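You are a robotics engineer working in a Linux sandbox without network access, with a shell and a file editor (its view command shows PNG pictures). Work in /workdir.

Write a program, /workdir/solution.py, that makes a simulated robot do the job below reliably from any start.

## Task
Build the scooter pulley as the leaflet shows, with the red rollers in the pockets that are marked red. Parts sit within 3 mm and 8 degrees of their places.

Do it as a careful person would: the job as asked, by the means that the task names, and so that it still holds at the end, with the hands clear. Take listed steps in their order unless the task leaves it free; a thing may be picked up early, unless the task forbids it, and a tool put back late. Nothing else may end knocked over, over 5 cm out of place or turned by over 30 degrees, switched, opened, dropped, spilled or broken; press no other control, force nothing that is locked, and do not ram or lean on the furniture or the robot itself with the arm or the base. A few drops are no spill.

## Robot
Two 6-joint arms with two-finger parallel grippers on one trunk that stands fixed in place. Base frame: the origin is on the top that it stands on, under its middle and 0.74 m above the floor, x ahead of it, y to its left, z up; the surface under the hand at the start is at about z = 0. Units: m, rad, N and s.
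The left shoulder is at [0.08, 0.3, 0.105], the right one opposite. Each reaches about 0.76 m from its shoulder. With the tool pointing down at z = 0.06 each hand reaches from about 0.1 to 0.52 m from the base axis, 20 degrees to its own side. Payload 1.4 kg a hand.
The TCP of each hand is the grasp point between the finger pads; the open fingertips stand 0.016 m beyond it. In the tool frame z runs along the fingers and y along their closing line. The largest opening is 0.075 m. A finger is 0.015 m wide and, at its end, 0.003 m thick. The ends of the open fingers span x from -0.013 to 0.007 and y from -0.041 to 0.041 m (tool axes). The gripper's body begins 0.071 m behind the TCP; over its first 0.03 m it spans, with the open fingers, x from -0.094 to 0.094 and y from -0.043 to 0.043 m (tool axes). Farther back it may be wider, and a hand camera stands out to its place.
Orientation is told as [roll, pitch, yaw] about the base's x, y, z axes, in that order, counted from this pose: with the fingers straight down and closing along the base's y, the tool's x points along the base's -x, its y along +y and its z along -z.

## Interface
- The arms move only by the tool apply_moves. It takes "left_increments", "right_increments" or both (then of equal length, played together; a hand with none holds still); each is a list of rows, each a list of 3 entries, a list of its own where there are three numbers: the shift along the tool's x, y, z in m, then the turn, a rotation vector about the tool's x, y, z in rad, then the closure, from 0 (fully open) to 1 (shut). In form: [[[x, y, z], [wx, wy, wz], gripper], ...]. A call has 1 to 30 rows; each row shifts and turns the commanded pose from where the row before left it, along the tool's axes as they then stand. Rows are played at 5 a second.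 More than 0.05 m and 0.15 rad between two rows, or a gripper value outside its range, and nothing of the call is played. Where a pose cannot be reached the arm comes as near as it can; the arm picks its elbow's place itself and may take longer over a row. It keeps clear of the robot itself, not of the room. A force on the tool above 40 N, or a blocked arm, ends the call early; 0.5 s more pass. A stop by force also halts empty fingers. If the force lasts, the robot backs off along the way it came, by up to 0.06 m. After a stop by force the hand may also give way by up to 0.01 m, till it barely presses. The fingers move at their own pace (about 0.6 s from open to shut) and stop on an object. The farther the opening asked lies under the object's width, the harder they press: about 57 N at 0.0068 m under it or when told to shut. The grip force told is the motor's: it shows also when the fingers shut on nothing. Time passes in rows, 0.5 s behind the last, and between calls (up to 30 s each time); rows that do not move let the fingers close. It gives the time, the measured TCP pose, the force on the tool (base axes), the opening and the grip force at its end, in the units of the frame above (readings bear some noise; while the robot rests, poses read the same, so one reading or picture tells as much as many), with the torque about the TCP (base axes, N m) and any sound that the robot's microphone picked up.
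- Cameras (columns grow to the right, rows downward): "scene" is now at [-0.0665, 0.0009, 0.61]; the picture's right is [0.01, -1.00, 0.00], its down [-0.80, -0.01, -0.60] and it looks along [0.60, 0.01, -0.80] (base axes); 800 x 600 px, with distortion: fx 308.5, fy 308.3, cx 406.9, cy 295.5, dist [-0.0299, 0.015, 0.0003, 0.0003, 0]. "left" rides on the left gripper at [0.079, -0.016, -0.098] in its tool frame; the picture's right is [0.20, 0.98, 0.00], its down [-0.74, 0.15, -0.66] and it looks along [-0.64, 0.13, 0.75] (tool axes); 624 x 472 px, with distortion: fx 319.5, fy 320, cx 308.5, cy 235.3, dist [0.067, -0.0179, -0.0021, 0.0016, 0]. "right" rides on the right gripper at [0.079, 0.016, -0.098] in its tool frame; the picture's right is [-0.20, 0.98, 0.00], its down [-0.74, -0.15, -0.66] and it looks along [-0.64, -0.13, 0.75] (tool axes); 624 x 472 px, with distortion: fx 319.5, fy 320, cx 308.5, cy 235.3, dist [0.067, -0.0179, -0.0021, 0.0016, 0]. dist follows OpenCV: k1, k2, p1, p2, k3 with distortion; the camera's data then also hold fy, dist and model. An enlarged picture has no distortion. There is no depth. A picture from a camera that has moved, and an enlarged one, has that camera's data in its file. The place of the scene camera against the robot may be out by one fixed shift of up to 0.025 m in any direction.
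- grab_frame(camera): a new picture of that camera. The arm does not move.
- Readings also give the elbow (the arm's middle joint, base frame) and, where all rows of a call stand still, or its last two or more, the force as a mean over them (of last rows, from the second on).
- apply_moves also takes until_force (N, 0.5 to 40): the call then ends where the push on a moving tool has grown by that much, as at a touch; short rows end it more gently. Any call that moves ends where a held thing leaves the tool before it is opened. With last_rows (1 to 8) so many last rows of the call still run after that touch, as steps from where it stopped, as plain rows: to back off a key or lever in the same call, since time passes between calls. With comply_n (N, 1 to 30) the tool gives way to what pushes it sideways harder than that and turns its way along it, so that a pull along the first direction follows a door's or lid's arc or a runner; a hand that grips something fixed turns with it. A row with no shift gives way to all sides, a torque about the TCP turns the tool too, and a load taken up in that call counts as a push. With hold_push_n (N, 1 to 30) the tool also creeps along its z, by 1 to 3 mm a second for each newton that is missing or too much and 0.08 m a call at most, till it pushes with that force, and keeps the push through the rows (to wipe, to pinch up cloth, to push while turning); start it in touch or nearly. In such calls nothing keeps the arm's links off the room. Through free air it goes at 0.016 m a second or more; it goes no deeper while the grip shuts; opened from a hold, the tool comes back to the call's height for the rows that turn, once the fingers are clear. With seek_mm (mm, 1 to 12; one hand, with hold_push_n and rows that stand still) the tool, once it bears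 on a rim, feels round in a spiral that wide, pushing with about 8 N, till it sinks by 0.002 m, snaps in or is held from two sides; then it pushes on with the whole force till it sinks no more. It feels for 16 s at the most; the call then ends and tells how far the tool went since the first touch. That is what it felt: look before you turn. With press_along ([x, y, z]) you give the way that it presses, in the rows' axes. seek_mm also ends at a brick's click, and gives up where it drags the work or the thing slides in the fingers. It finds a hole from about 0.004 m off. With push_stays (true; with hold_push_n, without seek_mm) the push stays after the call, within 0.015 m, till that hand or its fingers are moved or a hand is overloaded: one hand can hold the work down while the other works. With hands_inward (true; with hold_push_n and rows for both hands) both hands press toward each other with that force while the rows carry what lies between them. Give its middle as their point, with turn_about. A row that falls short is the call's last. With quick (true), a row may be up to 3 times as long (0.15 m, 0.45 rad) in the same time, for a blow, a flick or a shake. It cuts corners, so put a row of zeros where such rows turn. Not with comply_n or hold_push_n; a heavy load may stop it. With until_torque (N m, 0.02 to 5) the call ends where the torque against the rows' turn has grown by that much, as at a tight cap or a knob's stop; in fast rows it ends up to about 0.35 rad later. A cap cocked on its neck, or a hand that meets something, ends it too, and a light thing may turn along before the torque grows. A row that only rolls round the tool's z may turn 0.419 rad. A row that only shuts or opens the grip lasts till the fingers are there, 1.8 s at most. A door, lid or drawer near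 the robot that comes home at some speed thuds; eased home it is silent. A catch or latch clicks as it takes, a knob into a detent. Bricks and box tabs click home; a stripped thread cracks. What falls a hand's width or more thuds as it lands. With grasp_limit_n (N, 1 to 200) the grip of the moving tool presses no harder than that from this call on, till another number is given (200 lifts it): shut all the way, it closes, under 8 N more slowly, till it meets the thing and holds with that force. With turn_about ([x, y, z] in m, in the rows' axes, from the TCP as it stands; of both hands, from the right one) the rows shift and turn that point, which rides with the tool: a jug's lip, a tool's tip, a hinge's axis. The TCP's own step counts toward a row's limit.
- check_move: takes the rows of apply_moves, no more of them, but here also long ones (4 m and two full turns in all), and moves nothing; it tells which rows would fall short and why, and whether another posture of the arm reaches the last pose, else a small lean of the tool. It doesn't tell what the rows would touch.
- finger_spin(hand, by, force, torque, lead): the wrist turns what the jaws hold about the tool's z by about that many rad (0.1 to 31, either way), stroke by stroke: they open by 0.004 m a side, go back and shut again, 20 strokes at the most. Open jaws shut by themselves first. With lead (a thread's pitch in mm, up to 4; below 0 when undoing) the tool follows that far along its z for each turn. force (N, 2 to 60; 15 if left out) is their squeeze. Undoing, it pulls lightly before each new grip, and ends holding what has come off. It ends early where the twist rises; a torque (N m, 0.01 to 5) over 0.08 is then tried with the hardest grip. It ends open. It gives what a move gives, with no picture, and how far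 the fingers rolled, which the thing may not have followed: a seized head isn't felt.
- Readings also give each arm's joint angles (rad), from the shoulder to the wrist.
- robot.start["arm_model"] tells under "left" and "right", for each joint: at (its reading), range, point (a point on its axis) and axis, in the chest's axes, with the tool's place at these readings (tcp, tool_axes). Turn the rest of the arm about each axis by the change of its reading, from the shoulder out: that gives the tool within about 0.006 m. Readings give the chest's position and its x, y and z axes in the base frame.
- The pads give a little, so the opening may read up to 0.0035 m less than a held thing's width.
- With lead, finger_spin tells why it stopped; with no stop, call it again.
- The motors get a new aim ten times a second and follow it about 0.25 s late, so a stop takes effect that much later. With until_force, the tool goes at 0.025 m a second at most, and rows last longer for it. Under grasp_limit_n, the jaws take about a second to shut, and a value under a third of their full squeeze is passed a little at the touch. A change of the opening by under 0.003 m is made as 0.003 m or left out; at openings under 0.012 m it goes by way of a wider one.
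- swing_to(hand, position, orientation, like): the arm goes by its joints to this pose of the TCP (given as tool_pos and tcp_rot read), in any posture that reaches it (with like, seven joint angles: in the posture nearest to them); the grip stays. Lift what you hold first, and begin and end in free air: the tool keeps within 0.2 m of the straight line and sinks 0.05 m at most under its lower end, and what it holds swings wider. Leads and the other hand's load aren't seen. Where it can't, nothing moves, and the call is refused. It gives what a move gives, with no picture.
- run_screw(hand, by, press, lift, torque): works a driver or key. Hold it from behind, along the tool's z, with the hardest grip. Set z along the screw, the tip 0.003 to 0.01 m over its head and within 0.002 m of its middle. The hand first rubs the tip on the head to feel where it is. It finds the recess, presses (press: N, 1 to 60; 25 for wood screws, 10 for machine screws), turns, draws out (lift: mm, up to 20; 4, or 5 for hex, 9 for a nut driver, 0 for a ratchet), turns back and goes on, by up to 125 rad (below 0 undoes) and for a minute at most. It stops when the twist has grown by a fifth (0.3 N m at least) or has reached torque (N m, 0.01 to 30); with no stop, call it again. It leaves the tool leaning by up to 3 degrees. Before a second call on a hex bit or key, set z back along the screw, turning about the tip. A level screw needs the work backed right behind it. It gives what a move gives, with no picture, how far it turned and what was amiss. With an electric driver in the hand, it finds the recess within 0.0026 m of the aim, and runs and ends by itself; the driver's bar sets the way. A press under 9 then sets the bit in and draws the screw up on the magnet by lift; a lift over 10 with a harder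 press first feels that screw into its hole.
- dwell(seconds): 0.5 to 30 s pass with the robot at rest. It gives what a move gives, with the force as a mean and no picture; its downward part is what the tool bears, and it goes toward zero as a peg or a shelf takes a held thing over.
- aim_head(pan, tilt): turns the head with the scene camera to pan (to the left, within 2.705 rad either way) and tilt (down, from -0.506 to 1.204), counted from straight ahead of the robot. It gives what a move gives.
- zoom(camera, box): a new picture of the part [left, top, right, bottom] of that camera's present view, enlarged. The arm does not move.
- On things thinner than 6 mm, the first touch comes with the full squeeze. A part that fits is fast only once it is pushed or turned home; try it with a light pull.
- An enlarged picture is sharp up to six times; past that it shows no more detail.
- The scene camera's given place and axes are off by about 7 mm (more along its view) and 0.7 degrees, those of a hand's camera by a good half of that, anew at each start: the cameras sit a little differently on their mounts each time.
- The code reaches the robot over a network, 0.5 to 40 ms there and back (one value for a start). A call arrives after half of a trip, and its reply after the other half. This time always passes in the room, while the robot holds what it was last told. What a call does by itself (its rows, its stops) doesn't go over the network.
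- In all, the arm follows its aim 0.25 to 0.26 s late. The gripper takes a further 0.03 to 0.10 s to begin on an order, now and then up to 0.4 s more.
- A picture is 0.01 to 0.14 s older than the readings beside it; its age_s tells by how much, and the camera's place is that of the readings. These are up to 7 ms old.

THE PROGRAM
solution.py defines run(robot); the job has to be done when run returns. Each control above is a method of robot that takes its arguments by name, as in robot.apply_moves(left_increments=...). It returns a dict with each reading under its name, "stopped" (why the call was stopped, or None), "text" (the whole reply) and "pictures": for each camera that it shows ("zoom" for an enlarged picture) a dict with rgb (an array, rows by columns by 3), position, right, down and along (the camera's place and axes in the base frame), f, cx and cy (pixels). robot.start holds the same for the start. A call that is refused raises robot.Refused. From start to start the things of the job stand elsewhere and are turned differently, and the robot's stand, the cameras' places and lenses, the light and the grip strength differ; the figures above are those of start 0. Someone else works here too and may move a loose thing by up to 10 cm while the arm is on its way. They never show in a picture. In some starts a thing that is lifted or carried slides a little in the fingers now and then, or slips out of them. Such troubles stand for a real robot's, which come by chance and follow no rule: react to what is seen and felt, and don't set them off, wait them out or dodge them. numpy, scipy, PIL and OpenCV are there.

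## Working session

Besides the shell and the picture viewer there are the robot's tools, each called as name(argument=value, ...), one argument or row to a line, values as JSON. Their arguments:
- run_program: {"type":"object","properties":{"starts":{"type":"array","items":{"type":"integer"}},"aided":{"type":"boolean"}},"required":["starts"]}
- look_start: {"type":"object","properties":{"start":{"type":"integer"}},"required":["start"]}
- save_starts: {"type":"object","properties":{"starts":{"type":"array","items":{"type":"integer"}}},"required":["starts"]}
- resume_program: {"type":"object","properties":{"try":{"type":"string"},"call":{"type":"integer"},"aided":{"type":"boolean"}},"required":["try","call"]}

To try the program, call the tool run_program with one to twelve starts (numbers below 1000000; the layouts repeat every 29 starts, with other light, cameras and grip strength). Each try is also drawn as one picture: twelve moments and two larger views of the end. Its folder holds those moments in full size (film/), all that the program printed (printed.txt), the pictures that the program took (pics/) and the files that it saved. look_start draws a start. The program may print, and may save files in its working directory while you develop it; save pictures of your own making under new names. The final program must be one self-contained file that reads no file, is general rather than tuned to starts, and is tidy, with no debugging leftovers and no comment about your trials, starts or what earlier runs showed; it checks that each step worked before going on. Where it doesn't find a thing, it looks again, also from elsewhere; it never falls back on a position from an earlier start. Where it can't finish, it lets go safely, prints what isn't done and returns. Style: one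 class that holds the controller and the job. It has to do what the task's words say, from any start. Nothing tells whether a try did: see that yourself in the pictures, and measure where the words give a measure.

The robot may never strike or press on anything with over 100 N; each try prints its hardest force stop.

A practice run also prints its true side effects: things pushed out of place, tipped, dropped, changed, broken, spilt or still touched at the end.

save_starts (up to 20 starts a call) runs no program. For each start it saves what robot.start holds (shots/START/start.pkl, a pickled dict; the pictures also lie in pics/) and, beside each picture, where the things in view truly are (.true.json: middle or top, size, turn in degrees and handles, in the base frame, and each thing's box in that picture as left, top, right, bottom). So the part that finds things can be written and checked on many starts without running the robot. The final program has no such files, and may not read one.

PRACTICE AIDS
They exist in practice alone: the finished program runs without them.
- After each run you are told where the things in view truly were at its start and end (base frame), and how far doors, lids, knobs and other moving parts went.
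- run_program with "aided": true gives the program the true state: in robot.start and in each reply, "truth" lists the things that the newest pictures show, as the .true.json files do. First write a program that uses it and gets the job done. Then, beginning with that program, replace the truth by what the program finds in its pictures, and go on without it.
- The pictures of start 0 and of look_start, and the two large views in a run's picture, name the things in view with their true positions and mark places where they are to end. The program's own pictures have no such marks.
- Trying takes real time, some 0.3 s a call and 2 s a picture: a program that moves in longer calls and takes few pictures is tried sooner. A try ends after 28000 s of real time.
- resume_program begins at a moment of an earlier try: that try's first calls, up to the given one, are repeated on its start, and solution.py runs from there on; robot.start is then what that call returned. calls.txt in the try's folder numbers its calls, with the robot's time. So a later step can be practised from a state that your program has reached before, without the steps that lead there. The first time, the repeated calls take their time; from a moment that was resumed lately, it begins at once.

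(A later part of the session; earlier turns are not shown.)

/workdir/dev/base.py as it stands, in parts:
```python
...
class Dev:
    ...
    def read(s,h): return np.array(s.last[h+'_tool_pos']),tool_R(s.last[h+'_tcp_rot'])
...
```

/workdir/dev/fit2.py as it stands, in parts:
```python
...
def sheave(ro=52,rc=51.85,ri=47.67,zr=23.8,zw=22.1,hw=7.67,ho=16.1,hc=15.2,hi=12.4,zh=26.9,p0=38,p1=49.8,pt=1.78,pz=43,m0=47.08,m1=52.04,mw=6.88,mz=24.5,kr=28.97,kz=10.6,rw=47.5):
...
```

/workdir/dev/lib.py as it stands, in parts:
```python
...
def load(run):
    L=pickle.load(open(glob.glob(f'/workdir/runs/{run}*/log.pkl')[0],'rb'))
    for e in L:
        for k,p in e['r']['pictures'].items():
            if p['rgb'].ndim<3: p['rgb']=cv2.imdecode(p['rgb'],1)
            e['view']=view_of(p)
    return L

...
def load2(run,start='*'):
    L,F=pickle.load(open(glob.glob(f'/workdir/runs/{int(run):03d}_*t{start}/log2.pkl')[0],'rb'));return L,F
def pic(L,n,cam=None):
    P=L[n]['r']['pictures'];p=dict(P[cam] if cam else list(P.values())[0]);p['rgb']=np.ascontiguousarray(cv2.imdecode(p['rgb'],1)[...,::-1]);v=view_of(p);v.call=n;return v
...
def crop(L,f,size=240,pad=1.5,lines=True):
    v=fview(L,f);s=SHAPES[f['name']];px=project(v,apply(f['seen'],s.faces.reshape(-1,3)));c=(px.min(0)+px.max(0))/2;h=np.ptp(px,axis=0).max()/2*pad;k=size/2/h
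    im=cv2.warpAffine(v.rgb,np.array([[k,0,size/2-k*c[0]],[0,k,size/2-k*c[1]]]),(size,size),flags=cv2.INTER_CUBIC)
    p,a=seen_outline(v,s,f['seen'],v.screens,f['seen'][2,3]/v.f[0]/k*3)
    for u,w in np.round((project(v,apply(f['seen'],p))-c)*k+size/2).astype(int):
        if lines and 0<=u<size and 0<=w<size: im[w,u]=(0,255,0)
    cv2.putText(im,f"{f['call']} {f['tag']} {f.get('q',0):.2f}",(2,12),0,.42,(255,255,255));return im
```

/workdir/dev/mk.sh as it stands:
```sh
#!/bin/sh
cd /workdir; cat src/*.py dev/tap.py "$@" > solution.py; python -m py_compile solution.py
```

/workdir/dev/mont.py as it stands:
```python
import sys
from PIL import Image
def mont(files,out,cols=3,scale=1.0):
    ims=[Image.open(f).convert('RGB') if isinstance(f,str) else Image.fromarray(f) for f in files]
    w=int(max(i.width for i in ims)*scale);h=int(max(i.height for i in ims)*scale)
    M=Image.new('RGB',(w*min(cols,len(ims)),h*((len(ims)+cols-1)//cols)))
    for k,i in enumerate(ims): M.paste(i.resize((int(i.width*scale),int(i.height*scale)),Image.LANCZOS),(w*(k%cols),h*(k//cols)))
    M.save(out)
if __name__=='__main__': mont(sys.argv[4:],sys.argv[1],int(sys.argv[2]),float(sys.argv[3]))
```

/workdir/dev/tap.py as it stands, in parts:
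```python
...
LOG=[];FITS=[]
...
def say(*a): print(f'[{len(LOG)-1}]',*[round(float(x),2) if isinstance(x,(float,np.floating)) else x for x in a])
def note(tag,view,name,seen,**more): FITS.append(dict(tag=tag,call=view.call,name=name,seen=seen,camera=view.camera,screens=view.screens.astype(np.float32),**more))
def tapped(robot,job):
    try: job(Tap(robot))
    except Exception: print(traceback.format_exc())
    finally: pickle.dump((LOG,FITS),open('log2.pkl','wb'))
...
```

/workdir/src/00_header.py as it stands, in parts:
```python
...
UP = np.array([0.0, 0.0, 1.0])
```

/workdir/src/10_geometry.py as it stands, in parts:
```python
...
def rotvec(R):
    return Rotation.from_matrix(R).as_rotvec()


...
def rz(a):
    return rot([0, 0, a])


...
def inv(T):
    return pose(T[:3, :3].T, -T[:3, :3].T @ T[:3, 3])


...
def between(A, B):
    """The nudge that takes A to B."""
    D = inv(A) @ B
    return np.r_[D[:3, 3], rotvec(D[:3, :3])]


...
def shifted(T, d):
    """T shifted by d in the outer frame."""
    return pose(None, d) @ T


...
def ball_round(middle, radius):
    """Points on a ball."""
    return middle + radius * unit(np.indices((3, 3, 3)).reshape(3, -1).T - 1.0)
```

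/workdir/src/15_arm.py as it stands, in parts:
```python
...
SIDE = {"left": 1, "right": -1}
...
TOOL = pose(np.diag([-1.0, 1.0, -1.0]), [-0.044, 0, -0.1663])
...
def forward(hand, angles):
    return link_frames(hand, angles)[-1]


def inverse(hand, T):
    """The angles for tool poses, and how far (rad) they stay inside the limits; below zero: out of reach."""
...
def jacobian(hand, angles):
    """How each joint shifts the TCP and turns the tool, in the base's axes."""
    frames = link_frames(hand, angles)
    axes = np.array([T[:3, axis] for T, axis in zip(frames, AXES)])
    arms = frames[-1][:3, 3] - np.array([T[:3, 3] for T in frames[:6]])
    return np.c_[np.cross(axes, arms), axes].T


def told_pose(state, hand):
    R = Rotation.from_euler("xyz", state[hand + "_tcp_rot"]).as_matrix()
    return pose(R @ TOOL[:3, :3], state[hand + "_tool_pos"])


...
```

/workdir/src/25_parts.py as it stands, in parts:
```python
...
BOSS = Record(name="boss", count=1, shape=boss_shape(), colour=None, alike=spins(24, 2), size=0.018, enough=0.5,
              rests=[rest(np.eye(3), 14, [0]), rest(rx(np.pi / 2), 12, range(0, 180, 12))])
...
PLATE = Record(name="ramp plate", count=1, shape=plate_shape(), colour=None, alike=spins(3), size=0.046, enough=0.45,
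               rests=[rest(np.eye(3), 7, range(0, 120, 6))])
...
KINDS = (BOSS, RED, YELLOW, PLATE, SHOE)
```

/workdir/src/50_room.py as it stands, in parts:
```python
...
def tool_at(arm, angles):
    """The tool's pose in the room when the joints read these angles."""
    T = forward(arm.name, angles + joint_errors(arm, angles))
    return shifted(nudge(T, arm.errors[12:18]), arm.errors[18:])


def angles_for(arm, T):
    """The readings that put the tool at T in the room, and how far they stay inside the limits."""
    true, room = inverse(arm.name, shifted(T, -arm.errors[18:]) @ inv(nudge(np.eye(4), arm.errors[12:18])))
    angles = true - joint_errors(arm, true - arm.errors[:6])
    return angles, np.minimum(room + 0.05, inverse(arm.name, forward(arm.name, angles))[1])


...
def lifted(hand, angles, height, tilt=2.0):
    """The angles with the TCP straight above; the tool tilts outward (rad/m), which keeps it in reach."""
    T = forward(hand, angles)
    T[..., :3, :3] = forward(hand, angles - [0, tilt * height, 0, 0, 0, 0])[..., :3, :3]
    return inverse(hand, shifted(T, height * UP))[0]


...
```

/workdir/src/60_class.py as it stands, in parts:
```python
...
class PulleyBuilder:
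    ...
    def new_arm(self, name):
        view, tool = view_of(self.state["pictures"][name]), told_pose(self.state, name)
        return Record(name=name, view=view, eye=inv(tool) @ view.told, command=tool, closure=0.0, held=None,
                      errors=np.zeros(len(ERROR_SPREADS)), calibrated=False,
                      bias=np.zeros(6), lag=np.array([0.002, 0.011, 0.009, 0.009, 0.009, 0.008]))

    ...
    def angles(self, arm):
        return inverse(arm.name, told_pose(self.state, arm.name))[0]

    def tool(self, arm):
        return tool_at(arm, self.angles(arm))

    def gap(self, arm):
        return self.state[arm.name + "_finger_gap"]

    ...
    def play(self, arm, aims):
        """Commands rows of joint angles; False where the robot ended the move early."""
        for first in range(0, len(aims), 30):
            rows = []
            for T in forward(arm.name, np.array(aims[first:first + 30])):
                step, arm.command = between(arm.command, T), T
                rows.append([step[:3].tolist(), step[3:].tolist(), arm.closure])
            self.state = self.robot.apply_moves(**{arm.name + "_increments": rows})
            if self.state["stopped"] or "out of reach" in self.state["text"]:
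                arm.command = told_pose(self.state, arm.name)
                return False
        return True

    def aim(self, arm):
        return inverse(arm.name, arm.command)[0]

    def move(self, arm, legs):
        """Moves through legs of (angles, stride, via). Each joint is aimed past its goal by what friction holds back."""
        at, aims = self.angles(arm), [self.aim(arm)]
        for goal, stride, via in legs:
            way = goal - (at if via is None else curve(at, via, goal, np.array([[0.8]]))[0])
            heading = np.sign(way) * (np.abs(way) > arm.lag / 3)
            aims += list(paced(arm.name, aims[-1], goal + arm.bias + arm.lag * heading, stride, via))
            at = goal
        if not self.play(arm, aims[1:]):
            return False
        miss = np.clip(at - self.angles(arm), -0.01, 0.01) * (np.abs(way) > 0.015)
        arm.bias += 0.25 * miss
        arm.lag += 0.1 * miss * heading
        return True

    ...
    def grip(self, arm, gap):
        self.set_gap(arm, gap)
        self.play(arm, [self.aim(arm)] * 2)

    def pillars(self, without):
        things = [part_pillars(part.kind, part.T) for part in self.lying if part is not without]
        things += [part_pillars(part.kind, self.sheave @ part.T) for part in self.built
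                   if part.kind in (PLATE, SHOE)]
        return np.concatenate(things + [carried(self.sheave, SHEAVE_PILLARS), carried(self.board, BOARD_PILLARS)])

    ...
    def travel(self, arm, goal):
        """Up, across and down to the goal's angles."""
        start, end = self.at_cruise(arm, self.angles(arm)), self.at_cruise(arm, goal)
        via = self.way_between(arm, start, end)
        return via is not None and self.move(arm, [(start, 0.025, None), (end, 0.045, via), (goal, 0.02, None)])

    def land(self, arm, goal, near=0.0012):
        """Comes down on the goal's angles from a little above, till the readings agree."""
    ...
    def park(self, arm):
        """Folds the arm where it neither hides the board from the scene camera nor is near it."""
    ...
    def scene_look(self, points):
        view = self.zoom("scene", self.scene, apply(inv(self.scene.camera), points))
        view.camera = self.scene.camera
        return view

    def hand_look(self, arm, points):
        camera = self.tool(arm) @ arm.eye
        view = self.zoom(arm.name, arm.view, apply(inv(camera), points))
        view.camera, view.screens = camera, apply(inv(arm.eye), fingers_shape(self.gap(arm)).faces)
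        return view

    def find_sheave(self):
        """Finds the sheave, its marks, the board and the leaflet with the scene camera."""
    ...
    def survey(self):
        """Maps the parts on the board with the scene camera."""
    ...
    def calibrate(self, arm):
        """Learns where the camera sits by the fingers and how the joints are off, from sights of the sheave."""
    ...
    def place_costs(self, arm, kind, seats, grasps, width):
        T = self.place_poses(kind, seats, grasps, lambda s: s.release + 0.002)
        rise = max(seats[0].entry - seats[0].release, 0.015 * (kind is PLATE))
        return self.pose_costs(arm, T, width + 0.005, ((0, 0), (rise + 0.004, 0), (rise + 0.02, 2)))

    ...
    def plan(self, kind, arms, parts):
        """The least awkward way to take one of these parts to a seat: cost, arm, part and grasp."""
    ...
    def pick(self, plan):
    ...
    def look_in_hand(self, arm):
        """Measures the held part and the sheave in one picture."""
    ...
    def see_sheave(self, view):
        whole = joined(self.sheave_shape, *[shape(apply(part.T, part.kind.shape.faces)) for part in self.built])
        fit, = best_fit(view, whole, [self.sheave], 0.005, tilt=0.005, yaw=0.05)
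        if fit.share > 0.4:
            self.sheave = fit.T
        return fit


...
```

```bash
cd /workdir && cat > dev/a7.py <<'EOF'
exec(open('dev/lib.py').read())
L,F=load2(10)
S=[f for f in F if f['name']=='sheave'];B=[f for f in F if f['name']=='boss' and f['tag']!='rate']
mont([pic(L,S[0]['call']).rgb,crop(L,S[-1],472,1.1),crop(L,B[-1],472,1.3)],'pics/m1.png',3)
print('held std',np.std([between(B[0]['seen'],b['seen']) for b in B],0)*1e3,'q',np.mean([b['q'] for b in B]),np.mean([b['q'] for b in S]),'gap',L[24]['r']['left_finger_gap'],L[-2]['r']['left_finger_gap'])
arm=Record(name='left',errors=S[0]['errors'],eye=S[0]['eye']);W=S[5]['camera']@S[5]['seen']
for f in S: f['true']=angles_for(arm,W@inv(f['seen'])@inv(arm.eye))[0]
for tag in ('all3','vert','a1','a3_3','a3_1','a4_1'):
    print(tag)
    for f,b in zip(S,B):
        if f['tag']==tag: print('  read-aim',((f['angles']-f['aim'])*1e3).round().astype(int),'true-aim',((f['true']-f['aim'])*1e3).round().astype(int),'pos-aim',(rz(.65)@((W@inv(f['seen'])@b['seen'])[:3,3]-(tool_at(arm,f['aim'])@arm.eye@B[0]['seen'])[:3,3])*1e3).round(1))
EOF
python dev/a7.py
```

```text
held std [0.0669 0.1446 0.3623 1.1992 2.1556 3.8346] q 0.7344465708438626 0.7674116855869907 gap 0.0229 0.0229
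all3
  read-aim [ -2 -15  -4   2  -5  -4] true-aim [ -3 -14  -6   3  -4  -5] pos-aim [ 1.4 -1.2  4.8]
  read-aim [  0 -18   4  -2  -9 -10] true-aim [  0 -15  -1   1  -9 -11] pos-aim [ 0.2 -1.1  5.3]
  read-aim [ -3 -15   6  -6  -6 -10] true-aim [ -4 -11   0  -2  -6 -10] pos-aim [ 0.7 -1.8  3.5]
  read-aim [ -6 -16  -3   2  -4  -5] true-aim [ -6 -16  -3   2  -4  -5] pos-aim [ 0.8 -2.3  5.3]
  read-aim [ -3 -14   2   1  -6  -7] true-aim [ -3 -12  -2   4  -6  -7] pos-aim [-0.1 -1.9  4.4]
  read-aim [ -4 -11 -10   3  -9  -5] true-aim [ -4  -9 -15   7  -8  -6] pos-aim [ 2.4 -2.2  5.1]
  read-aim [ -6 -11  -4  -2  -3  -6] true-aim [-5 -7 -8  1 -4 -6] pos-aim [ 1.9 -1.9  3.3]
  read-aim [ -1 -10  -8   3  -5  -8] true-aim [ -1  -7 -11   5  -5  -9] pos-aim [ 1.7 -0.7  4.3]
vert
  read-aim [ -2 -12  -2   0  -4  -8] true-aim [-3 -8 -7  3 -2 -7] pos-aim [ 1.2 -0.8  4. ]
  read-aim [-5 -7 -1  0 -3 -2] true-aim [-5 -4 -5  3 -2 -1] pos-aim [ 0.6 -1.9  2.6]
  read-aim [ -7 -12   4  -3   0   0] true-aim [-7 -7 -3  3  0 -1] pos-aim [ 0.1 -2.3  3.1]
  read-aim [ -3 -11   5  -5  -2  -2] true-aim [-5 -8  0 -2  0  0] pos-aim [ 0.6 -1.5  2.6]
  read-aim [ -4 -12   2  -2  -1  -2] true-aim [-4 -8 -2  1  1  0] pos-aim [ 0.3 -1.2  3.5]
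  read-aim [-4 -7 -1  5 -2 -1] true-aim [-5 -4 -5  7  1  0] pos-aim [-0.6 -1.8  2.9]
  read-aim [ -5 -10  -2   0   0   0] true-aim [-6 -7 -6  3  2  0] pos-aim [ 1.  -1.5  3.3]
  read-aim [-3 -9  0 -1  0 -1] true-aim [-3 -6 -4  1  2  1] pos-aim [ 0.9 -0.5  2.4]
a1
  read-aim [-3 -8  3 -3  0  0] true-aim [-3 -4 -4  1  2  1] pos-aim [ 0.7 -0.8  2.1]
  read-aim [-5 -7  3 -4  1  2] true-aim [-5 -3 -3  1  2  3] pos-aim [ 0.4 -1.3  1.7]
  read-aim [-2 -9 12 -9 -1  1] true-aim [-3 -4  7 -6  2  1] pos-aim [-0.3 -0.7 -0.2]
  read-aim [-2 -7 10 -9 -1  1] true-aim [-2 -4  8 -8  2  2] pos-aim [ 0.  -0.3 -0.2]
  read-aim [ -1  -8  13 -11  -1   0] true-aim [-1 -5 10 -9  2  0] pos-aim [-0.4  0.1 -0.6]
  read-aim [ -3  -7  19 -14   0   2] true-aim [ -2  -5  17 -13   2   1] pos-aim [-0.8 -0.2 -2.4]
  read-aim [ -4  -7  23 -15   0  -1] true-aim [ -4  -4  20 -13   2   1] pos-aim [-1.6 -1.2 -3.7]
  read-aim [ -4  -7  23 -13   1   1] true-aim [ -5  -3  19 -11   2   1] pos-aim [-1.9 -1.5 -3.6]
a3_3
  read-aim [ 0 -9 11 -8 -1  0] true-aim [ 0 -4  6 -5  2  1] pos-aim [-0.   0.2  0.3]
  read-aim [ 0 -8  9 -7  0  0] true-aim [ 0 -4  4 -4  2  1] pos-aim [0.  0.2 0.3]
  read-aim [  0  -7  16 -10  -1   0] true-aim [ 0 -4 12 -7  2  1] pos-aim [-1.3  0.2 -1.1]
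  read-aim [-1 -7  4 -9  0  1] true-aim [ 0 -3 -1 -7  2  2] pos-aim [1.9 0.4 0.7]
  read-aim [  1  -8  16 -11   0  -1] true-aim [ 0 -4 12 -9  2  1] pos-aim [-0.9  0.3 -1.1]
  read-aim [ 1 -8  8 -9  0  0] true-aim [ 1 -3  2 -4  2  1] pos-aim [0.7 0.5 0.6]
  read-aim [ -1  -9  13 -10   1   1] true-aim [ 0 -4  9 -7  2  1] pos-aim [-0.7  0.5 -0.5]
  read-aim [ 0 -7  6 -8  0  0] true-aim [ 1 -4  2 -6  2  1] pos-aim [1.2 0.7 0.2]
a3_1
  read-aim [ 0 -8  5 -8  0  0] true-aim [ 1 -4  0 -5  2  1] pos-aim [1.4 0.6 0.7]
  read-aim [  2  -9  14 -13   1  -1] true-aim [ 2 -4  7 -9  3  1] pos-aim [ 0.5  1.2 -0.3]
  read-aim [ 0 -8  5 -7  1  0] true-aim [ 2 -4 -1 -4  2  1] pos-aim [1.2 1.3 1.1]
  read-aim [ 0 -6  2 -2  1  0] true-aim [ 3 -2 -4  1  2  0] pos-aim [0.9 1.4 1.1]
  read-aim [ 0 -5  5 -4  1 -1] true-aim [ 3 -2  2 -2  2  0] pos-aim [-0.1  1.2  0.4]
  read-aim [ -2  -6  17 -11   0   1] true-aim [ 2 -2 11 -7  2  1] pos-aim [-1.   1.1 -1.7]
  read-aim [ 2 -5 -6 -5  0  0] true-aim [  3  -2 -11  -2   2   0] pos-aim [3.6 1.7 1.2]
  read-aim [ 2 -6 -3 -2  1  0] true-aim [ 2 -3 -7  0  2  1] pos-aim [1.9 1.5 1.5]
a4_1
  read-aim [ -2  -4  12 -11   0   0] true-aim [  2  -2   9 -10   2   0] pos-aim [-0.   1.2 -1.5]
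  read-aim [ -3  -5  13 -11   2   1] true-aim [ 2 -1  8 -8  2  1] pos-aim [-0.1  1.1 -1.4]
  read-aim [ -1  -5  14 -13   1   1] true-aim [  2  -2  10 -10   2   1] pos-aim [ 0.   1.2 -1.7]
  read-aim [ -1  -5  14 -14   0   0] true-aim [  2  -2  10 -11   2   1] pos-aim [ 0.1  1.1 -1.7]
  read-aim [  1  -5  13 -11   0   1] true-aim [ 2 -1  9 -8  2  1] pos-aim [-0.3  1.1 -1.4]
  read-aim [  0  -5  11 -11  -1  -1] true-aim [ 2 -2  7 -9  2  1] pos-aim [ 0.4  1.2 -0.9]
  read-aim [-1 -5 10 -8  0  0] true-aim [ 2 -2  7 -7  2  1] pos-aim [-0.1  1.2 -0.9]
  read-aim [ -2  -5  13 -12   1   0] true-aim [  2  -2   9 -11   2   1] pos-aim [ 0.4  1.2 -1.5]
```

View /workdir/pics/m1.png

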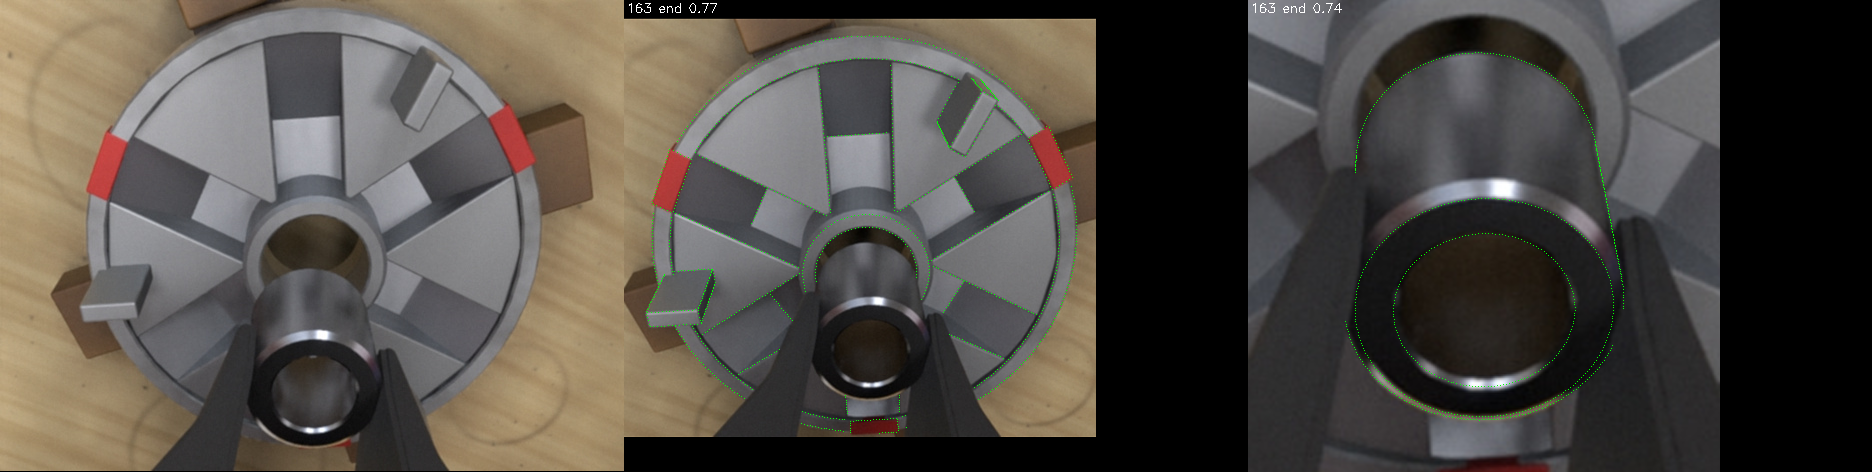

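```bash
cd /workdir && cat > dev/a8.py <<'EOF'
exec(open('dev/lib.py').read())
L=load('005')
for j in (0,1,2,4,5):
    E=[e for e in L if e['tag']==f'stair{j}']
    Q=np.array([inverse('left',told_pose(e['state'],'left'))[0] for e in E]);A=np.array([inverse('left',e['cmd']['left'])[0] for e in E]);a0=A[-1]
    print('stair',j,' '.join(f'{x:3.0f}' for x in (A-a0)[:,j]*1e3))
    for k in sorted({1,2,3,j}): print('   q',k,' ',' '.join(f'{x:3.0f}' for x in (Q-a0)[:,k]*1e3))
    tq=np.array([jacobian('left',q).T@np.r_[e['state']['left_contact_force'],e['state']['left_wrist_torque']] for q,e in zip(Q,E)])
    print('   tq   ',' '.join(f'{x:3.0f}' for x in tq[:,j]*100))
L,F=load2(10)
for n in range(62,80,2):
    r=L[n]['r'];print(n,r['clock'],r['left_tool_pos'],r['left_tcp_rot'],r['left_contact_force'],r['left_wrist_torque'],r['left_joint angles'])
print(np.array([np.r_[a,b] for a,b,c in L[68]['kw']['left_increments']])*1e3)
EOF
python dev/a8.py
```

```text
stair 0   2   4   6   8  10  12  14  16  18  20  22  24  22  20  18  16  14  12  10   8   6   4   2   0  -2  -4  -6  -8 -10 -12 -14 -16 -18 -20 -22 -24   0
   q 0     1   3   4   4   5   7  10  10  12  17  17  18  18  17  17  16  14  13  12  12  11   9   5   5   2  -0  -3  -2  -7  -8  -9 -12 -15 -15 -19 -20  -8
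   q 1    -6  -6  -7  -7  -7  -6  -8  -8  -6  -7  -6  -7  -7  -7  -6  -7  -5  -6  -7  -7  -7  -6  -6  -6  -6  -6  -8  -7  -8  -8  -8  -7  -8  -6  -6  -7  -7
   q 2    -7  -6  -5  -5  -4  -6  -3  -2  -3  -2  -2   2   2   3   1   1  -0   1   2   2   1  -0   1   1   1   1   3   2   2   2   3   2   2  -0   1   1   3
   q 3     6   3   3   3   2   3   1   1   3   3   3   0  -0  -1   1   0   2   2   0   0   0   3   1   1   1   0   0   1  -1  -1  -1  -0   1   3   2   1  -0
   tq     -5   8 -33 -31  -2 -29  -9 -25 -14  20  -5   7  19  19 -18  -2   5 -25 -18  13  -6  16  22  20  14  -7 -35  20  34   2  31  34  14  -4 -35  23 -35
stair 1   2   4   6   8  10  12  14  16  18  20  22  24  22  20  18  16  14  12  10   8   6   4   2   0  -2  -4  -6  -8 -10 -12 -14 -16 -18 -20 -22 -24   0
   q 1    -7  -6  -5  -2  -1   2   6   4  10  10  10  12  15  15  15  16  17  16  16  15  15  15  15  15  15  11  12  11   9  10  10  -6  -6  -6  -5  -5  -5
   q 2     2   0  -0   3   2   1   0   3   2   2   2   3   5   5   4   3  -1  -0   1  -2  -5  -5  -6  -6  -6  -4  -6  -5  -4  -5  -5  -5  -4  -4  -6  -5  -4
   q 3     1   1   0   2   2   2   3  -5  -3  -2  -3  -3  -4  -4  -3   1  -0  -1  -1   4   6   6   5   5   5   0   2   3   7   7   7   1   1   1   3   3   8
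   tq      0   7 -19   0  12   2  -3 -19 -29  19  31  -2  25  35 -16   5 -23 -15 -20   1  48  18  -7  21   1 -25 -36 -22  16  -6  28 -27  12   7  -2  23  15
stair 2   2   4   6   8  10  12  14  16  18  20  22  24  22  20  18  16  14  12  10   8   6   4   2   0  -2  -4  -6  -8 -10 -12 -14 -16 -18 -20 -22 -24   0
   q 1    -4  -6  -6  -5  -5  -5  -5  -5  -5  -3  -3  -3  -4  -3  -1  -2  -2  -4  -3  -4  -2  -1  -2  -2  -2  -2  -4  -4  -4  -3  -2  -3  -3  -3  -3  -0   0
   q 2    -4  -3  -3   0   7   8  13  15  15  21  20  20  22  19  11  13  13  14  12  12   7  -2  -5  -6  -6  -6  -5  -4  -4 -10 -21 -18 -18 -20 -20 -29 -23
   q 3     8   6   6   4   3   5   4   1   1   5   5   5   5   7   9   6   7   7   7   7   7  12  10  10  10  10   6   6   6   8  10   3   3   4   4   8   8
   tq     14   4 -22 -25 -33 -29  -6 -48 -12  48  69  52   7  44  45  26  -1  79  17  27  60  78 127  89  41  31  41  50  17  93  -9  30  10  24  28  46 -24
stair 4   3   6   9  12  15  18  21  24  27  30  33  36  33  30  27  24  21  18  15  12   9   6   3   0  -3  -6  -9 -12 -15 -18 -21 -24 -27 -30 -33 -36   0
   q 1     0  -2  -2  -1  -1  -0  -1  -1  -1  -1   0  -1   1  -0  -1  -1   1  -0   1  -0   1  -0  -2  -2  -1  -0   0  -0  -1  -0  -0   1   1   0  -1  -0   1
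   q 2    -4  -2  -2  -3  -3  -4  -2  -4  -3  -4  -5  -3  -5  -1   0   0  -2  -1  -3  -5  -8  -7  -4  -4  -6  -7  -7  -7  -7  -6  -6  -7  -7  -7  -5  -6  -7
   q 3     3   5   5   3   2   5   2   5   5   5   6   4   6   2   2   2   7   5   7  11  12  10   8   8   9  10  10   9   9   8   9  10  10   9   7   8   8
   q 4    -4  -2  -2   3   3   3  15  16  16  16  26  26  26  24  24  24  23  23  23  17  17  14   9   9   5  -0   2  -3  -7 -12 -12 -16 -21 -21 -24 -28  -7
   tq    -12   5   2  11 -12  -9  -5  -2  -8   4  -2  -5  -7 -19  -7 -13  -1   5  -2  10  -1  -1   4   4   7  -6  -1   5   0  -5   8   6   3   9  -1  11 -10
stair 5   3   6   9  12  15  18  21  24  27  30  33  36  33  30  27  24  21  18  15  12   9   6   3   0  -3  -6  -9 -12 -15 -18 -21 -24 -27 -30 -33 -36   0
   q 1    -1  -1   1   1  -1   1  -1  -1  -1  -1  -1  -1  -1  -1  -1  -0   0   0   0  -1  -1  -1   1   1   0   1   0  -1  -0   0  -1   1  -0  -1   0   1   0
   q 2    -5  -5  -7  -7  -5  -7  -5  -5  -5  -5  -5  -5  -5  -5  -5  -6  -7  -7  -7  -6  -6  -6  -8  -7  -7  -7  -6  -6  -6  -7  -6  -9  -6  -5  -7  -8  -7
   q 3     6   5   8   8   5   8   5   5   5   5   5   5   5   5   5   6   8   8   8   7   7   6   9   8   8   8   8   8   8   8   7   9   6   6   8   9   9
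   q 5    -3  -1  -0  -1   5   6   6  11  11  18  18  18  18  18  18  19  19  19  19  14  14   9  10   5   5   1  -1  -5 -10 -10 -13 -19 -22 -22 -24 -26  -9
   tq     -3  -4  -5  -3  -7   1  -8  -6  -4   1   2   1  -4  -4  -5   4  -3  -1  -0   2  -5  -3   4   5  -1  10  -3   1   0   3  -2   5   3   3   1   4  -5
62 116.8 [0.3351, 0.0808, 0.0993] [0.019, 0.075, -0.423] [-1.7, 0.7, -1.2] [-0.02, 0.01, -0.02] [0.646, 0.564, 0.0, 1.218, 1.438, 1.573, 0.223]
64 118.7 [0.3342, 0.0803, 0.0987] [0.019, 0.077, -0.424] [-1.0, 0.3, -0.2] [-0.04, 0.0, -0.02] [0.649, 0.564, 0.0, 1.222, 1.436, 1.573, 0.225]
66 120.6 [0.334, 0.0798, 0.0982] [0.021, 0.077, -0.424] [-0.7, -0.1, 0.7] [-0.03, 0.02, -0.01] [0.651, 0.564, 0.0, 1.222, 1.435, 1.573, 0.225]
68 122.5 [0.3344, 0.0818, 0.0967] [0.019, 0.08, -0.419] [-1.1, -0.6, -1.4] [0.04, -0.02, 0.0] [0.644, 0.564, 0.0, 1.23, 1.431, 1.573, 0.223]
70 124.5 [0.3342, 0.0807, 0.0966] [0.019, 0.079, -0.421] [-0.7, 0.0, 0.0] [-0.01, -0.06, -0.01] [0.648, 0.564, 0.0, 1.23, 1.429, 1.573, 0.225]
72 126.4 [0.3348, 0.0819, 0.096] [0.019, 0.08, -0.419] [-0.9, 0.0, -0.2] [-0.01, -0.03, -0.02] [0.644, 0.564, 0.0, 1.232, 1.429, 1.573, 0.223]
74 128.4 [0.333, 0.0803, 0.0946] [0.021, 0.082, -0.424] [1.7, -0.8, 0.1] [-0.03, 0.01, -0.02] [0.651, 0.564, 0.0, 1.239, 1.424, 1.573, 0.225]
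76 130.3 [0.3323, 0.0811, 0.0938] [0.021, 0.086, -0.426] [0.8, 0.8, -1.2] [-0.02, 0.01, 0.02] [0.651, 0.564, 0.0, 1.243, 1.424, 1.573, 0.225]
78 132.2 [0.3322, 0.0815, 0.0939] [0.023, 0.087, -0.424] [-0.7, -0.1, -0.8] [-0.03, -0.04, -0.01] [0.649, 0.564, 0.0, 1.244, 1.424, 1.573, 0.225]
[[ 1.0009 -3.8199  0.0039 -0.9518 -0.2379 11.1992]
 [ 0.      0.      0.      0.      0.      0.    ]
 [ 0.      0.      0.      0.      0.      0.    ]
 [-0.6439  2.5545 -0.0005  0.635   0.1587 -7.4714]
 [-0.6439  2.5545 -0.0005  0.635   0.1587 -7.4714]
 [ 0.      0.      0.      0.      0.      0.    ]]
```

```bash
cd /workdir && cat > dev/e8.py <<'EOF'
def job(robot):
    b=PulleyBuilder(robot);arm=b.arms[0];q=np.array([-0.65,0.57,-0.35,-0.13,0,0.22]);b.travel(arm,q);E=np.eye(6)
    def rec(tag): FITS.append(dict(tag=tag,n=len(LOG)-1,aim=b.aim(arm)))
    three=[.5,1,1,.66,.33,0,0];two=[1,1,1,.5,0,0];sg=np.array([1,1,1,-1,1,1])
    for tag,back,prof,n in (('a1',-.015*E[0],two,40),('still',0*E[0],two,12),('a1big',-.1*E[0],two,30),('a6',-.03*E[5],two,20),('all3',-.035*sg,three,30),('all3n',.035*sg,three,20),('a2',-.04*E[1],two,30)):
        for k in range(n): b.play(arm,q+np.array(prof)[:,None]*back);rec(tag)
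    def swing(a):
        T=forward('left',a);b.state=robot.swing_to(hand='left',position=T[:3,3].tolist(),orientation=Rotation.from_matrix(T[:3,:3]@TOOL[:3,:3].T).as_euler('xyz').tolist());arm.command=T
    for k in range(16): swing(q-.04*sg);swing(q);rec('swing')
    for k in range(16): b.play(arm,q+np.array(three)[:,None]*-.035*sg);rec('all3b')
def run(robot): tapped(robot,job)
EOF
dev/mk.sh dev/e8.py
```

```text
(no output)
```

run_program(
  starts=[0],
  aided=true,
)

```text
start 0: the program ran to its end; ended at 388 s after 231 calls; force stops 0; side effects: none; picture: runs/011_start0/film.png
truly, at the start (base frame, m): red roller middle [0.206, 0.031, 0.024], turned -40.0 degrees; yellow roller middle [0.365, 0.224, 0.024], turned -40.0 degrees; red roller middle [0.171, -0.011, 0.024], turned -40.0 degrees; yellow roller middle [0.4, 0.267, 0.024], turned -40.0 degrees; red roller middle [0.136, -0.053, 0.024], turned -40.0 degrees; yellow roller middle [0.435, 0.309, 0.024], turned -40.0 degrees; pulley boss middle [0.476, 0.033, 0.029], turned 7.0 degrees; ramp plate middle [0.528, 0.232, 0.03], turned -130.0 degrees; guide shoe middle [0.201, -0.049, 0.023], turned 131.0 degrees; guide shoe middle [0.375, -0.1, 0.023], turned 52.0 degrees; guide shoe middle [0.222, -0.165, 0.023], turned 139.0 degrees; pulley sheave middle [0.336, 0.086, 0.037], turned -130.0 degrees; pulley board middle [0.351, 0.073, 0.015], turned -130.0 degrees; leaflet middle [0.548, -0.089, 0.133], turned -130.0 degrees
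truly, at the end (base frame, m): red roller middle [0.206, 0.031, 0.024], turned -40.0 degrees; yellow roller middle [0.365, 0.224, 0.024], turned -40.0 degrees; red roller middle [0.171, -0.011, 0.024], turned -40.0 degrees; yellow roller middle [0.4, 0.267, 0.024], turned -40.0 degrees; red roller middle [0.136, -0.053, 0.024], turned -40.0 degrees; yellow roller middle [0.435, 0.309, 0.024], turned -40.0 degrees; pulley boss middle [0.476, 0.033, 0.029], turned 7.0 degrees; ramp plate middle [0.528, 0.232, 0.03], turned -130.0 degrees; guide shoe middle [0.201, -0.049, 0.023], turned 131.0 degrees; guide shoe middle [0.375, -0.1, 0.023], turned 52.0 degrees; guide shoe middle [0.222, -0.165, 0.023], turned 139.0 degrees; pulley sheave middle [0.336, 0.086, 0.037], turned -130.0 degrees; pulley board middle [0.351, 0.073, 0.015], turned -130.0 degrees; leaflet middle [0.548, -0.089, 0.133], turned -130.0 degrees
```

```bash
cd /workdir && cat > dev/a9.py <<'EOF'
exec(open('dev/lib.py').read())
L,F=load2(sys.argv[1])
def qa(s):
    q=np.array(s['left_joint angles']);return np.array([-q[0],q[1],q[3]-np.pi/2,q[4]-np.pi/2,q[5]-np.pi/2,q[6]])
for tag in dict.fromkeys(f['tag'] for f in F):
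    D=np.array([qa(L[f['n']]['r'])-f['aim'] for f in F if f['tag']==tag])*1e3
    X=np.array([rz(.65)@(forward('left',qa(L[f['n']]['r']))[:3,3]-forward('left',f['aim'])[:3,3]) for f in F if f['tag']==tag])*1e3
    print(tag,'mean',D.mean(0).round(1),'sd',D.std(0).round(1),'xyz',X.mean(0).round(1),X.std(0).round(2),'step',(np.diff(X,axis=0).std(0)).round(2))
    for k in range(4):
        if D[:,k].std()>.9: print('   ',k,''.join(f'{x:4.0f}' for x in D[:,k]))
EOF
python dev/a9.py 11
```

```text
a1 mean [-0.6 -1.   9.7 -2.8 -3.9 -3. ] sd [1.9 0.  7.9 3.8 0.3 1.8] xyz [-1.6 -0.7 -1.6] [1.09 0.75 1.71] step [0.32 0.43 0.49]
    0   -3  -3  -3  -6  -3  -1  -3  -1  -3  -1  -1  -3  -3  -3  -1  -1  -3  -1  -1  -1   1   1   1   1   1   2   1   1   1   1   1   1   1   1   1   1   1   2   1   1
    2   -8  -8  -8  -8  -5  -5  -5   6   6   6   6  13  15  13  13  13  13  13  13  13  13  13  13  13  13  13  13  13  13  15  15  15  15  15  15  15  15  15  16  16
    3    6   6   6   8   2   2   2  -3  -3  -5  -3  -8  -8  -6  -5  -5  -5  -5  -5  -5  -5  -5  -5  -5  -5  -5  -5  -5  -6  -6  -5  -5  -3  -3  -3  -3  -3  -3  -5  -3
still mean [ 1.  -1.  16.2 -2.8 -3.8 -5. ] sd [0. 0. 0. 0. 0. 0.] xyz [-3.1 -0.1 -2.8] [0. 0. 0.] step [0. 0. 0.]
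a1big mean [  4.   -6.6  11.2   0.4   0.4 -11.7] sd [3.3 1.6 9.8 6.4 1.2 2.6] xyz [-2.7  2.   0.1] [1.22 1.23 2.11] step [1.14 1.41 1.86]
    0    4  -1  -1   6   8   4   4   8   4   6   1   4   2   2  -1   6   2   4  -1   4   8   8  11   8   8   1   2   8   2  -1
    1   -3  -8  -8  -8  -8  -8  -8  -8  -8  -8  -8  -8  -8  -8  -8  -8  -8  -5  -5  -5  -5  -5  -5  -5  -5  -5  -5  -5  -6  -6
    2   16  27  29   8   8   9   8   9  18  29  20   9   9   6   4  11   8  -1  -3  -3  11   6  -3   2   1   2  27  27  22  15
    3   -5  -6 -12  -1  -1  -3   2  -1  -6 -10  -5   4   4   4  -1  -3   1   4   4   6   2  11  16   9   8   6  -8  -8  -5   1
a6 mean [  4.6  -6.    1.4   7.7   0.3 -18.4] sd [0.9 0.  2.1 2.1 0.4 1.8] xyz [-2.2  2.4  2.2] [0.45 0.35 0.48] step [0.39 0.44 0.35]
    0    4   4   6   4   4   4   6   6   6   6   4   6   4   4   4   4   4   4   4   4
    2    4   4   4   1   1   1   1   1   2   4   4   4  -1  -1  -1  -1  -1  -1  -1  -1
    3    8   6   8   8   8   8   8   8   4   4   4   6  11  11  11   8   8   6   8   6
all3 mean [ -0.9 -16.4  -5.5  10.7  -9.8 -19.2] sd [2.3 3.1 6.1 4.7 2.6 3.2] xyz [-1.4 -1.1  7.2] [0.55 0.85 1.13] step [0.66 1.23 1.6 ]
    0   -3  -4   1  -3   2  -3  -3  -3   1  -3   1   2  -1  -3  -1  -4  -1   1  -1  -1  -3  -1  -3   2   2   4  -3  -1  -3   4
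    1  -17 -17 -15 -13 -13 -13 -18 -15 -17 -17 -20 -15 -13 -17 -17 -17 -18 -18 -22 -11 -18 -17 -17 -13 -15 -17 -20 -25 -18 -10
    2    1   4 -13 -15 -10   1   1 -13  -8 -13   2  -6 -10 -13  -1  -1  -8  -6   1 -10  -6 -10  -3  -6 -11  -6  -6  11  -5 -11
    3    8   4  16  18  16   8   4  15  11  20   4  13  11  15   6   9  15  13   4  15   9  11   8   9  13   9   9  -1  11  13
all3n mean [ 9.  11.8  8.1  0.4  4.3 -9.7] sd [2.1 3.7 7.4 4.8 1.5 2.4] xyz [-2.1  4.3 -5.4] [0.91 0.73 1.09] step [1.2  0.8  1.71]
    0    9   9   9   6   9  11   9  11  13  11  13   8   8   8   6  11   6   6   8   9
    1   11  16   6  11   9   9  13  16  11  11   6   6  20  15   9  13  11  11  16  16
    2    9   1  18   8  15  18  -5  -5  11  11  20   6  -1  -1  16  11   6  11   2   6
    3    2   6  -3   2  -5  -1   8   4  -5  -3  -8   4   6   8  -5  -5   2  -5   1   1
a2 mean [  4.1  -8.3 -16.   11.6  -3.7 -16.2] sd [1.5 5.3 9.3 4.6 1.3 1.5] xyz [0.8 1.5 6.6] [1.39 0.69 1.25] step [0.72 0.45 1.2 ]
    0    6   6   4   6   4   4   6   6   6   6   6   6   6   4   4   4   4   4   4   4   4   2   4   2   2   2   2   2   2   2
    1  -18 -13 -15  -6  -3  -6 -10 -17 -15 -13  -8  -6 -11 -11  -5  -3  -3  -8 -15 -15 -10 -13  -3  -8  -6  -8  -3  -1   1   2
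    2    1  -1  -1 -13 -11  -3 -11 -11 -11 -10 -13 -18 -15 -13 -17 -25 -25 -22 -11 -11 -18 -18 -22 -22 -18 -18 -22 -34 -36 -36
    3    6   6   8  13  11   8  13   8   8   8  11  15   8   8  11  13  11   9   4   9  15  16  18  11   8   9  13  22  22  20
swing mean [ -4.8 -16.2  -8.4   3.8  -7.7  -6.7] sd [1.1 3.3 4.2 3.6 2.2 2.8] xyz [ 1.  -2.7  7.3] [0.33 0.35 0.61] step [0.46 0.53 0.92]
    0   -6  -6  -6  -4  -6  -4  -3  -6  -4  -4  -4  -6  -4  -6  -4  -4
    1  -13 -13 -13 -18 -11 -18 -22 -20 -15 -18 -20 -20 -11 -15 -17 -15
    2  -11 -13 -13  -8 -15  -8  -1  -8 -13  -3  -8  -1 -13  -5  -8 -10
    3    8   8   6   2   8   1  -1   2   6  -1   2  -3   8   1   4   6
all3b mean [ -4.3 -16.   -0.5   0.3  -8.2  -8.7] sd [1.9 2.6 5.3 3.3 2.  3.1] xyz [ 0.  -2.5  5.5] [0.6  0.53 0.93] step [0.64 0.87 0.96]
    0   -6  -6  -3  -6  -4  -3  -1  -8  -4  -1  -6  -4  -4  -6  -4  -3
    1   -8 -15 -17 -20 -18 -15 -15 -18 -18 -15 -15 -15 -17 -17 -15 -18
    2   -8  -3  -1   6   1  -3   2   8   8  -3  -6  -8   2   4  -3  -8
    3    6  -1   1  -3  -1   2  -1  -3  -6   1   4   6  -1  -5   1   1
```

```bash
cd /workdir
python - <<'EOF'
p='/workdir/src/15_arm.py';s=open(p).read()
s=s.replace('''def told_pose(''','''def told_angles(state, hand):
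    q = np.delete(state[hand + "_joint angles"], 2) - np.array([0, 0, 1, 1, 1, 0]) * np.pi / 2
    return q * [-SIDE[hand], 1, 1, 1, SIDE[hand], SIDE[hand]]


def told_pose(''')
open(p,'w').write(s)
exec(open('dev/lib.py').read())
for st in (0,9,18):
    L,F=load2(8,st)
    for h in SIDE:
        D=np.array([told_angles(e['r'],h)-inverse(h,told_pose(e['r'],h))[0] for e in L if 'clock' in e['r']])*1e3;print(st,h,D.mean(0).round(1),D.std(0).round(1),D[0].round(1))
p='/workdir/src/60_class.py';s=open(p).read()
s=s.replace("return inverse(arm.name, told_pose(self.state, arm.name))[0]","return told_angles(self.state, arm.name)")
s=s.replace('''        miss = np.clip(at - self.angles(arm), -0.01, 0.01) * (np.abs(way) > 0.015)
        arm.bias += 0.25 * miss
        arm.lag += 0.1 * miss * heading
''','''        miss, driven = at - self.angles(arm), np.abs(way) > 0.015
        slack = np.where(driven, 0, arm.lag)
        surprise = miss - np.clip(miss, -slack * (1 + heading), slack * (1 - heading))
        arm.bias += 0.6 * np.clip(surprise, -0.03, 0.03)
''').replace("lag=np.array([0.002, 0.011, 0.009, 0.009, 0.009, 0.008])","lag=np.array([0.0045, 0.013, 0.007, 0.0055, 0.007, 0.005])")
s=s.replace("arm.command = told_pose(self.state, arm.name)\n                return False","arm.command, arm.bias = forward(arm.name, self.angles(arm)), np.zeros(6)\n                return False")
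s=s.replace('''

def run(robot):''','''
    # ------------------------------------------------------------ placing

    def choose_seat(self, arm):
        """The seat for the held part, and the part's pose over it in the sheave's frame."""
        kind = arm.held.kind
        seats = [s for s in self.open_seats if s.kind is kind]
        cost = self.place_costs(arm, kind, seats, inv(arm.held.T)[None], arm.held.width)[0]
        j, k = np.unravel_index(np.argmin(cost), cost.shape)
        return (seats[j], seats[j].T @ kind.alike[k]) if cost[j, k] < np.inf else (None, None)

    def over(self, arm, target, height):
        """The angles that hold the part at this height over its target."""
        return angles_for(arm, self.sheave @ shifted(target, height * UP) @ inv(arm.held.T))[0]

    def miss(self, arm, place, target):
        """Where the held part is, and how it is turned from its target, in the seat's axes."""
        into = inv(place.axes)
        T = into @ inv(self.sheave) @ self.tool(arm) @ arm.held.T
        return np.r_[T[:3, 3], rotvec(T[:3, :3] @ (into @ target)[:3, :3].T)]

    def seek(self, arm, force, width):
        down = -self.tool(arm)[2, :3]
        self.state = self.robot.apply_moves(**{arm.name + "_increments": [[[0, 0, 0], [0, 0, 0], arm.closure]] * 5},
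                                            hold_push_n=force, seek_mm=width, press_along=down.tolist())
        arm.command, arm.bias = forward(arm.name, self.angles(arm)), np.zeros(6)


def run(robot):''')
open(p,'w').write(s)
EOF
cat >> dev/tap.py <<'EOF'
MM=np.array([1e3]*3+[57.3]*3)
_ss=PulleyBuilder.see_sheave
def _see(self,view):
    f=_ss(self,view);note('see',view,'sheave',f.seen,q=f.share,share=f.share);return f
PulleyBuilder.see_sheave=_see
EOF
cat > dev/e9.py <<'EOF'
def job(robot):
    b=PulleyBuilder(robot);b.find_sheave();b.survey()
    arm=b.plan(BOSS,b.arms,[p for p in b.lying if p.kind is BOSS]).arm;b.calibrate(arm);S0=b.sheave
    for kind in KINDS:
      for n in range(kind.count):
        parts=[p for p in b.lying if p.kind is kind]
        if not parts or not b.pick(b.plan(kind,[arm],parts)): say('no pick',kind.name);b.survey();continue
        say('==',kind.name,'gap',b.gap(arm)*1e3,between(inv(arm.held.grasp),arm.held.T)[:3]*1e3)
        place,target=b.choose_seat(arm)
        def look(tag):
            fs,fp=b.look_in_hand(arm);say(tag,(b.miss(arm,place,target)*MM).round(1),'q',fs.share,fp.quality,'held',(between(inv(arm.held.grasp),arm.held.T)*MM).round(1),'sheave',(between(S0,b.sheave)*MM).round(1))
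        top=place.entry+(0.024 if kind is PLATE else .008)
        b.travel(arm,b.over(arm,target,top));look('arrive')
        b.land(arm,b.over(arm,target,place.entry+.003),.0008);look('landed')
        if kind is not PLATE: t=b.state['clock'];b.seek(arm,5,3);say('took',b.state['clock']-t,b.state['left_contact_force']);look('sought')
        else: b.move(arm,[(b.over(arm,target,place.entry),.003,None)]);look('down')
        b.grip(arm,arm.held.width+.005);arm.held=None;b.open_seats=[s for s in b.open_seats if s is not place];b.built.append(Record(kind=kind,T=place.home))
        b.move(arm,[(lifted(arm.name,b.angles(arm),.03),.012,None)]);v=b.hand_look(arm,ball_round(b.sheave[:3,3]+.025*UP,.055));b.see_sheave(v)
    b.park(arm);b.scene_look(ball_round(b.sheave[:3,3]+.025*UP,.055))
def run(robot): tapped(robot,job)
EOF
sed -i 's/if part.kind in (PLATE, SHOE)\]/if part.kind is PLATE or part.kind is SHOE]/' src/60_class.py; dev/mk.sh dev/e9.py
```

```text
0 left [-0.3  0.2  0.4 -0.2  0.3  0.3] [0.5 1.1 0.9 1.  0.6 0.9] [-0.3  0.9 -0.6  0.2  0.3 -0.7]
0 right [ 0.2 -0.5  0.2 -0.8  0.6  0.3] [0.5 0.9 1.  1.  0.5 0.4] [-0.4  1.5 -1.9  0.9 -0.3  0.4]
9 left [ 0.2 -0.   0.5 -0.1  0.1  0. ] [1.4 0.8 0.7 0.9 1.1 1.2] [ 0.1 -0.9  1.7  0.9  1.3 -0.1]
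9 right [-0.2 -0.8 -0.4  0.8  0.2  1.1] [0.7 0.7 0.7 0.5 0.7 0.3] [ 0.5  0.6 -1.8  1.7 -0.4  0.5]
18 left [ 0.4  0.3 -0.1 -0.  -0.  -0.8] [0.6 1.2 1.  1.4 0.8 0.9] [-0.5  2.9 -2.4  3.   0.2 -1.5]
18 right [-1.4 -0.7  0.4 -0.1  0.3  1.5] [0.7 0.4 0.6 0.6 0.3 0.5] [-0.4  0.1 -0.8  1.2 -0.3  0.4]
```

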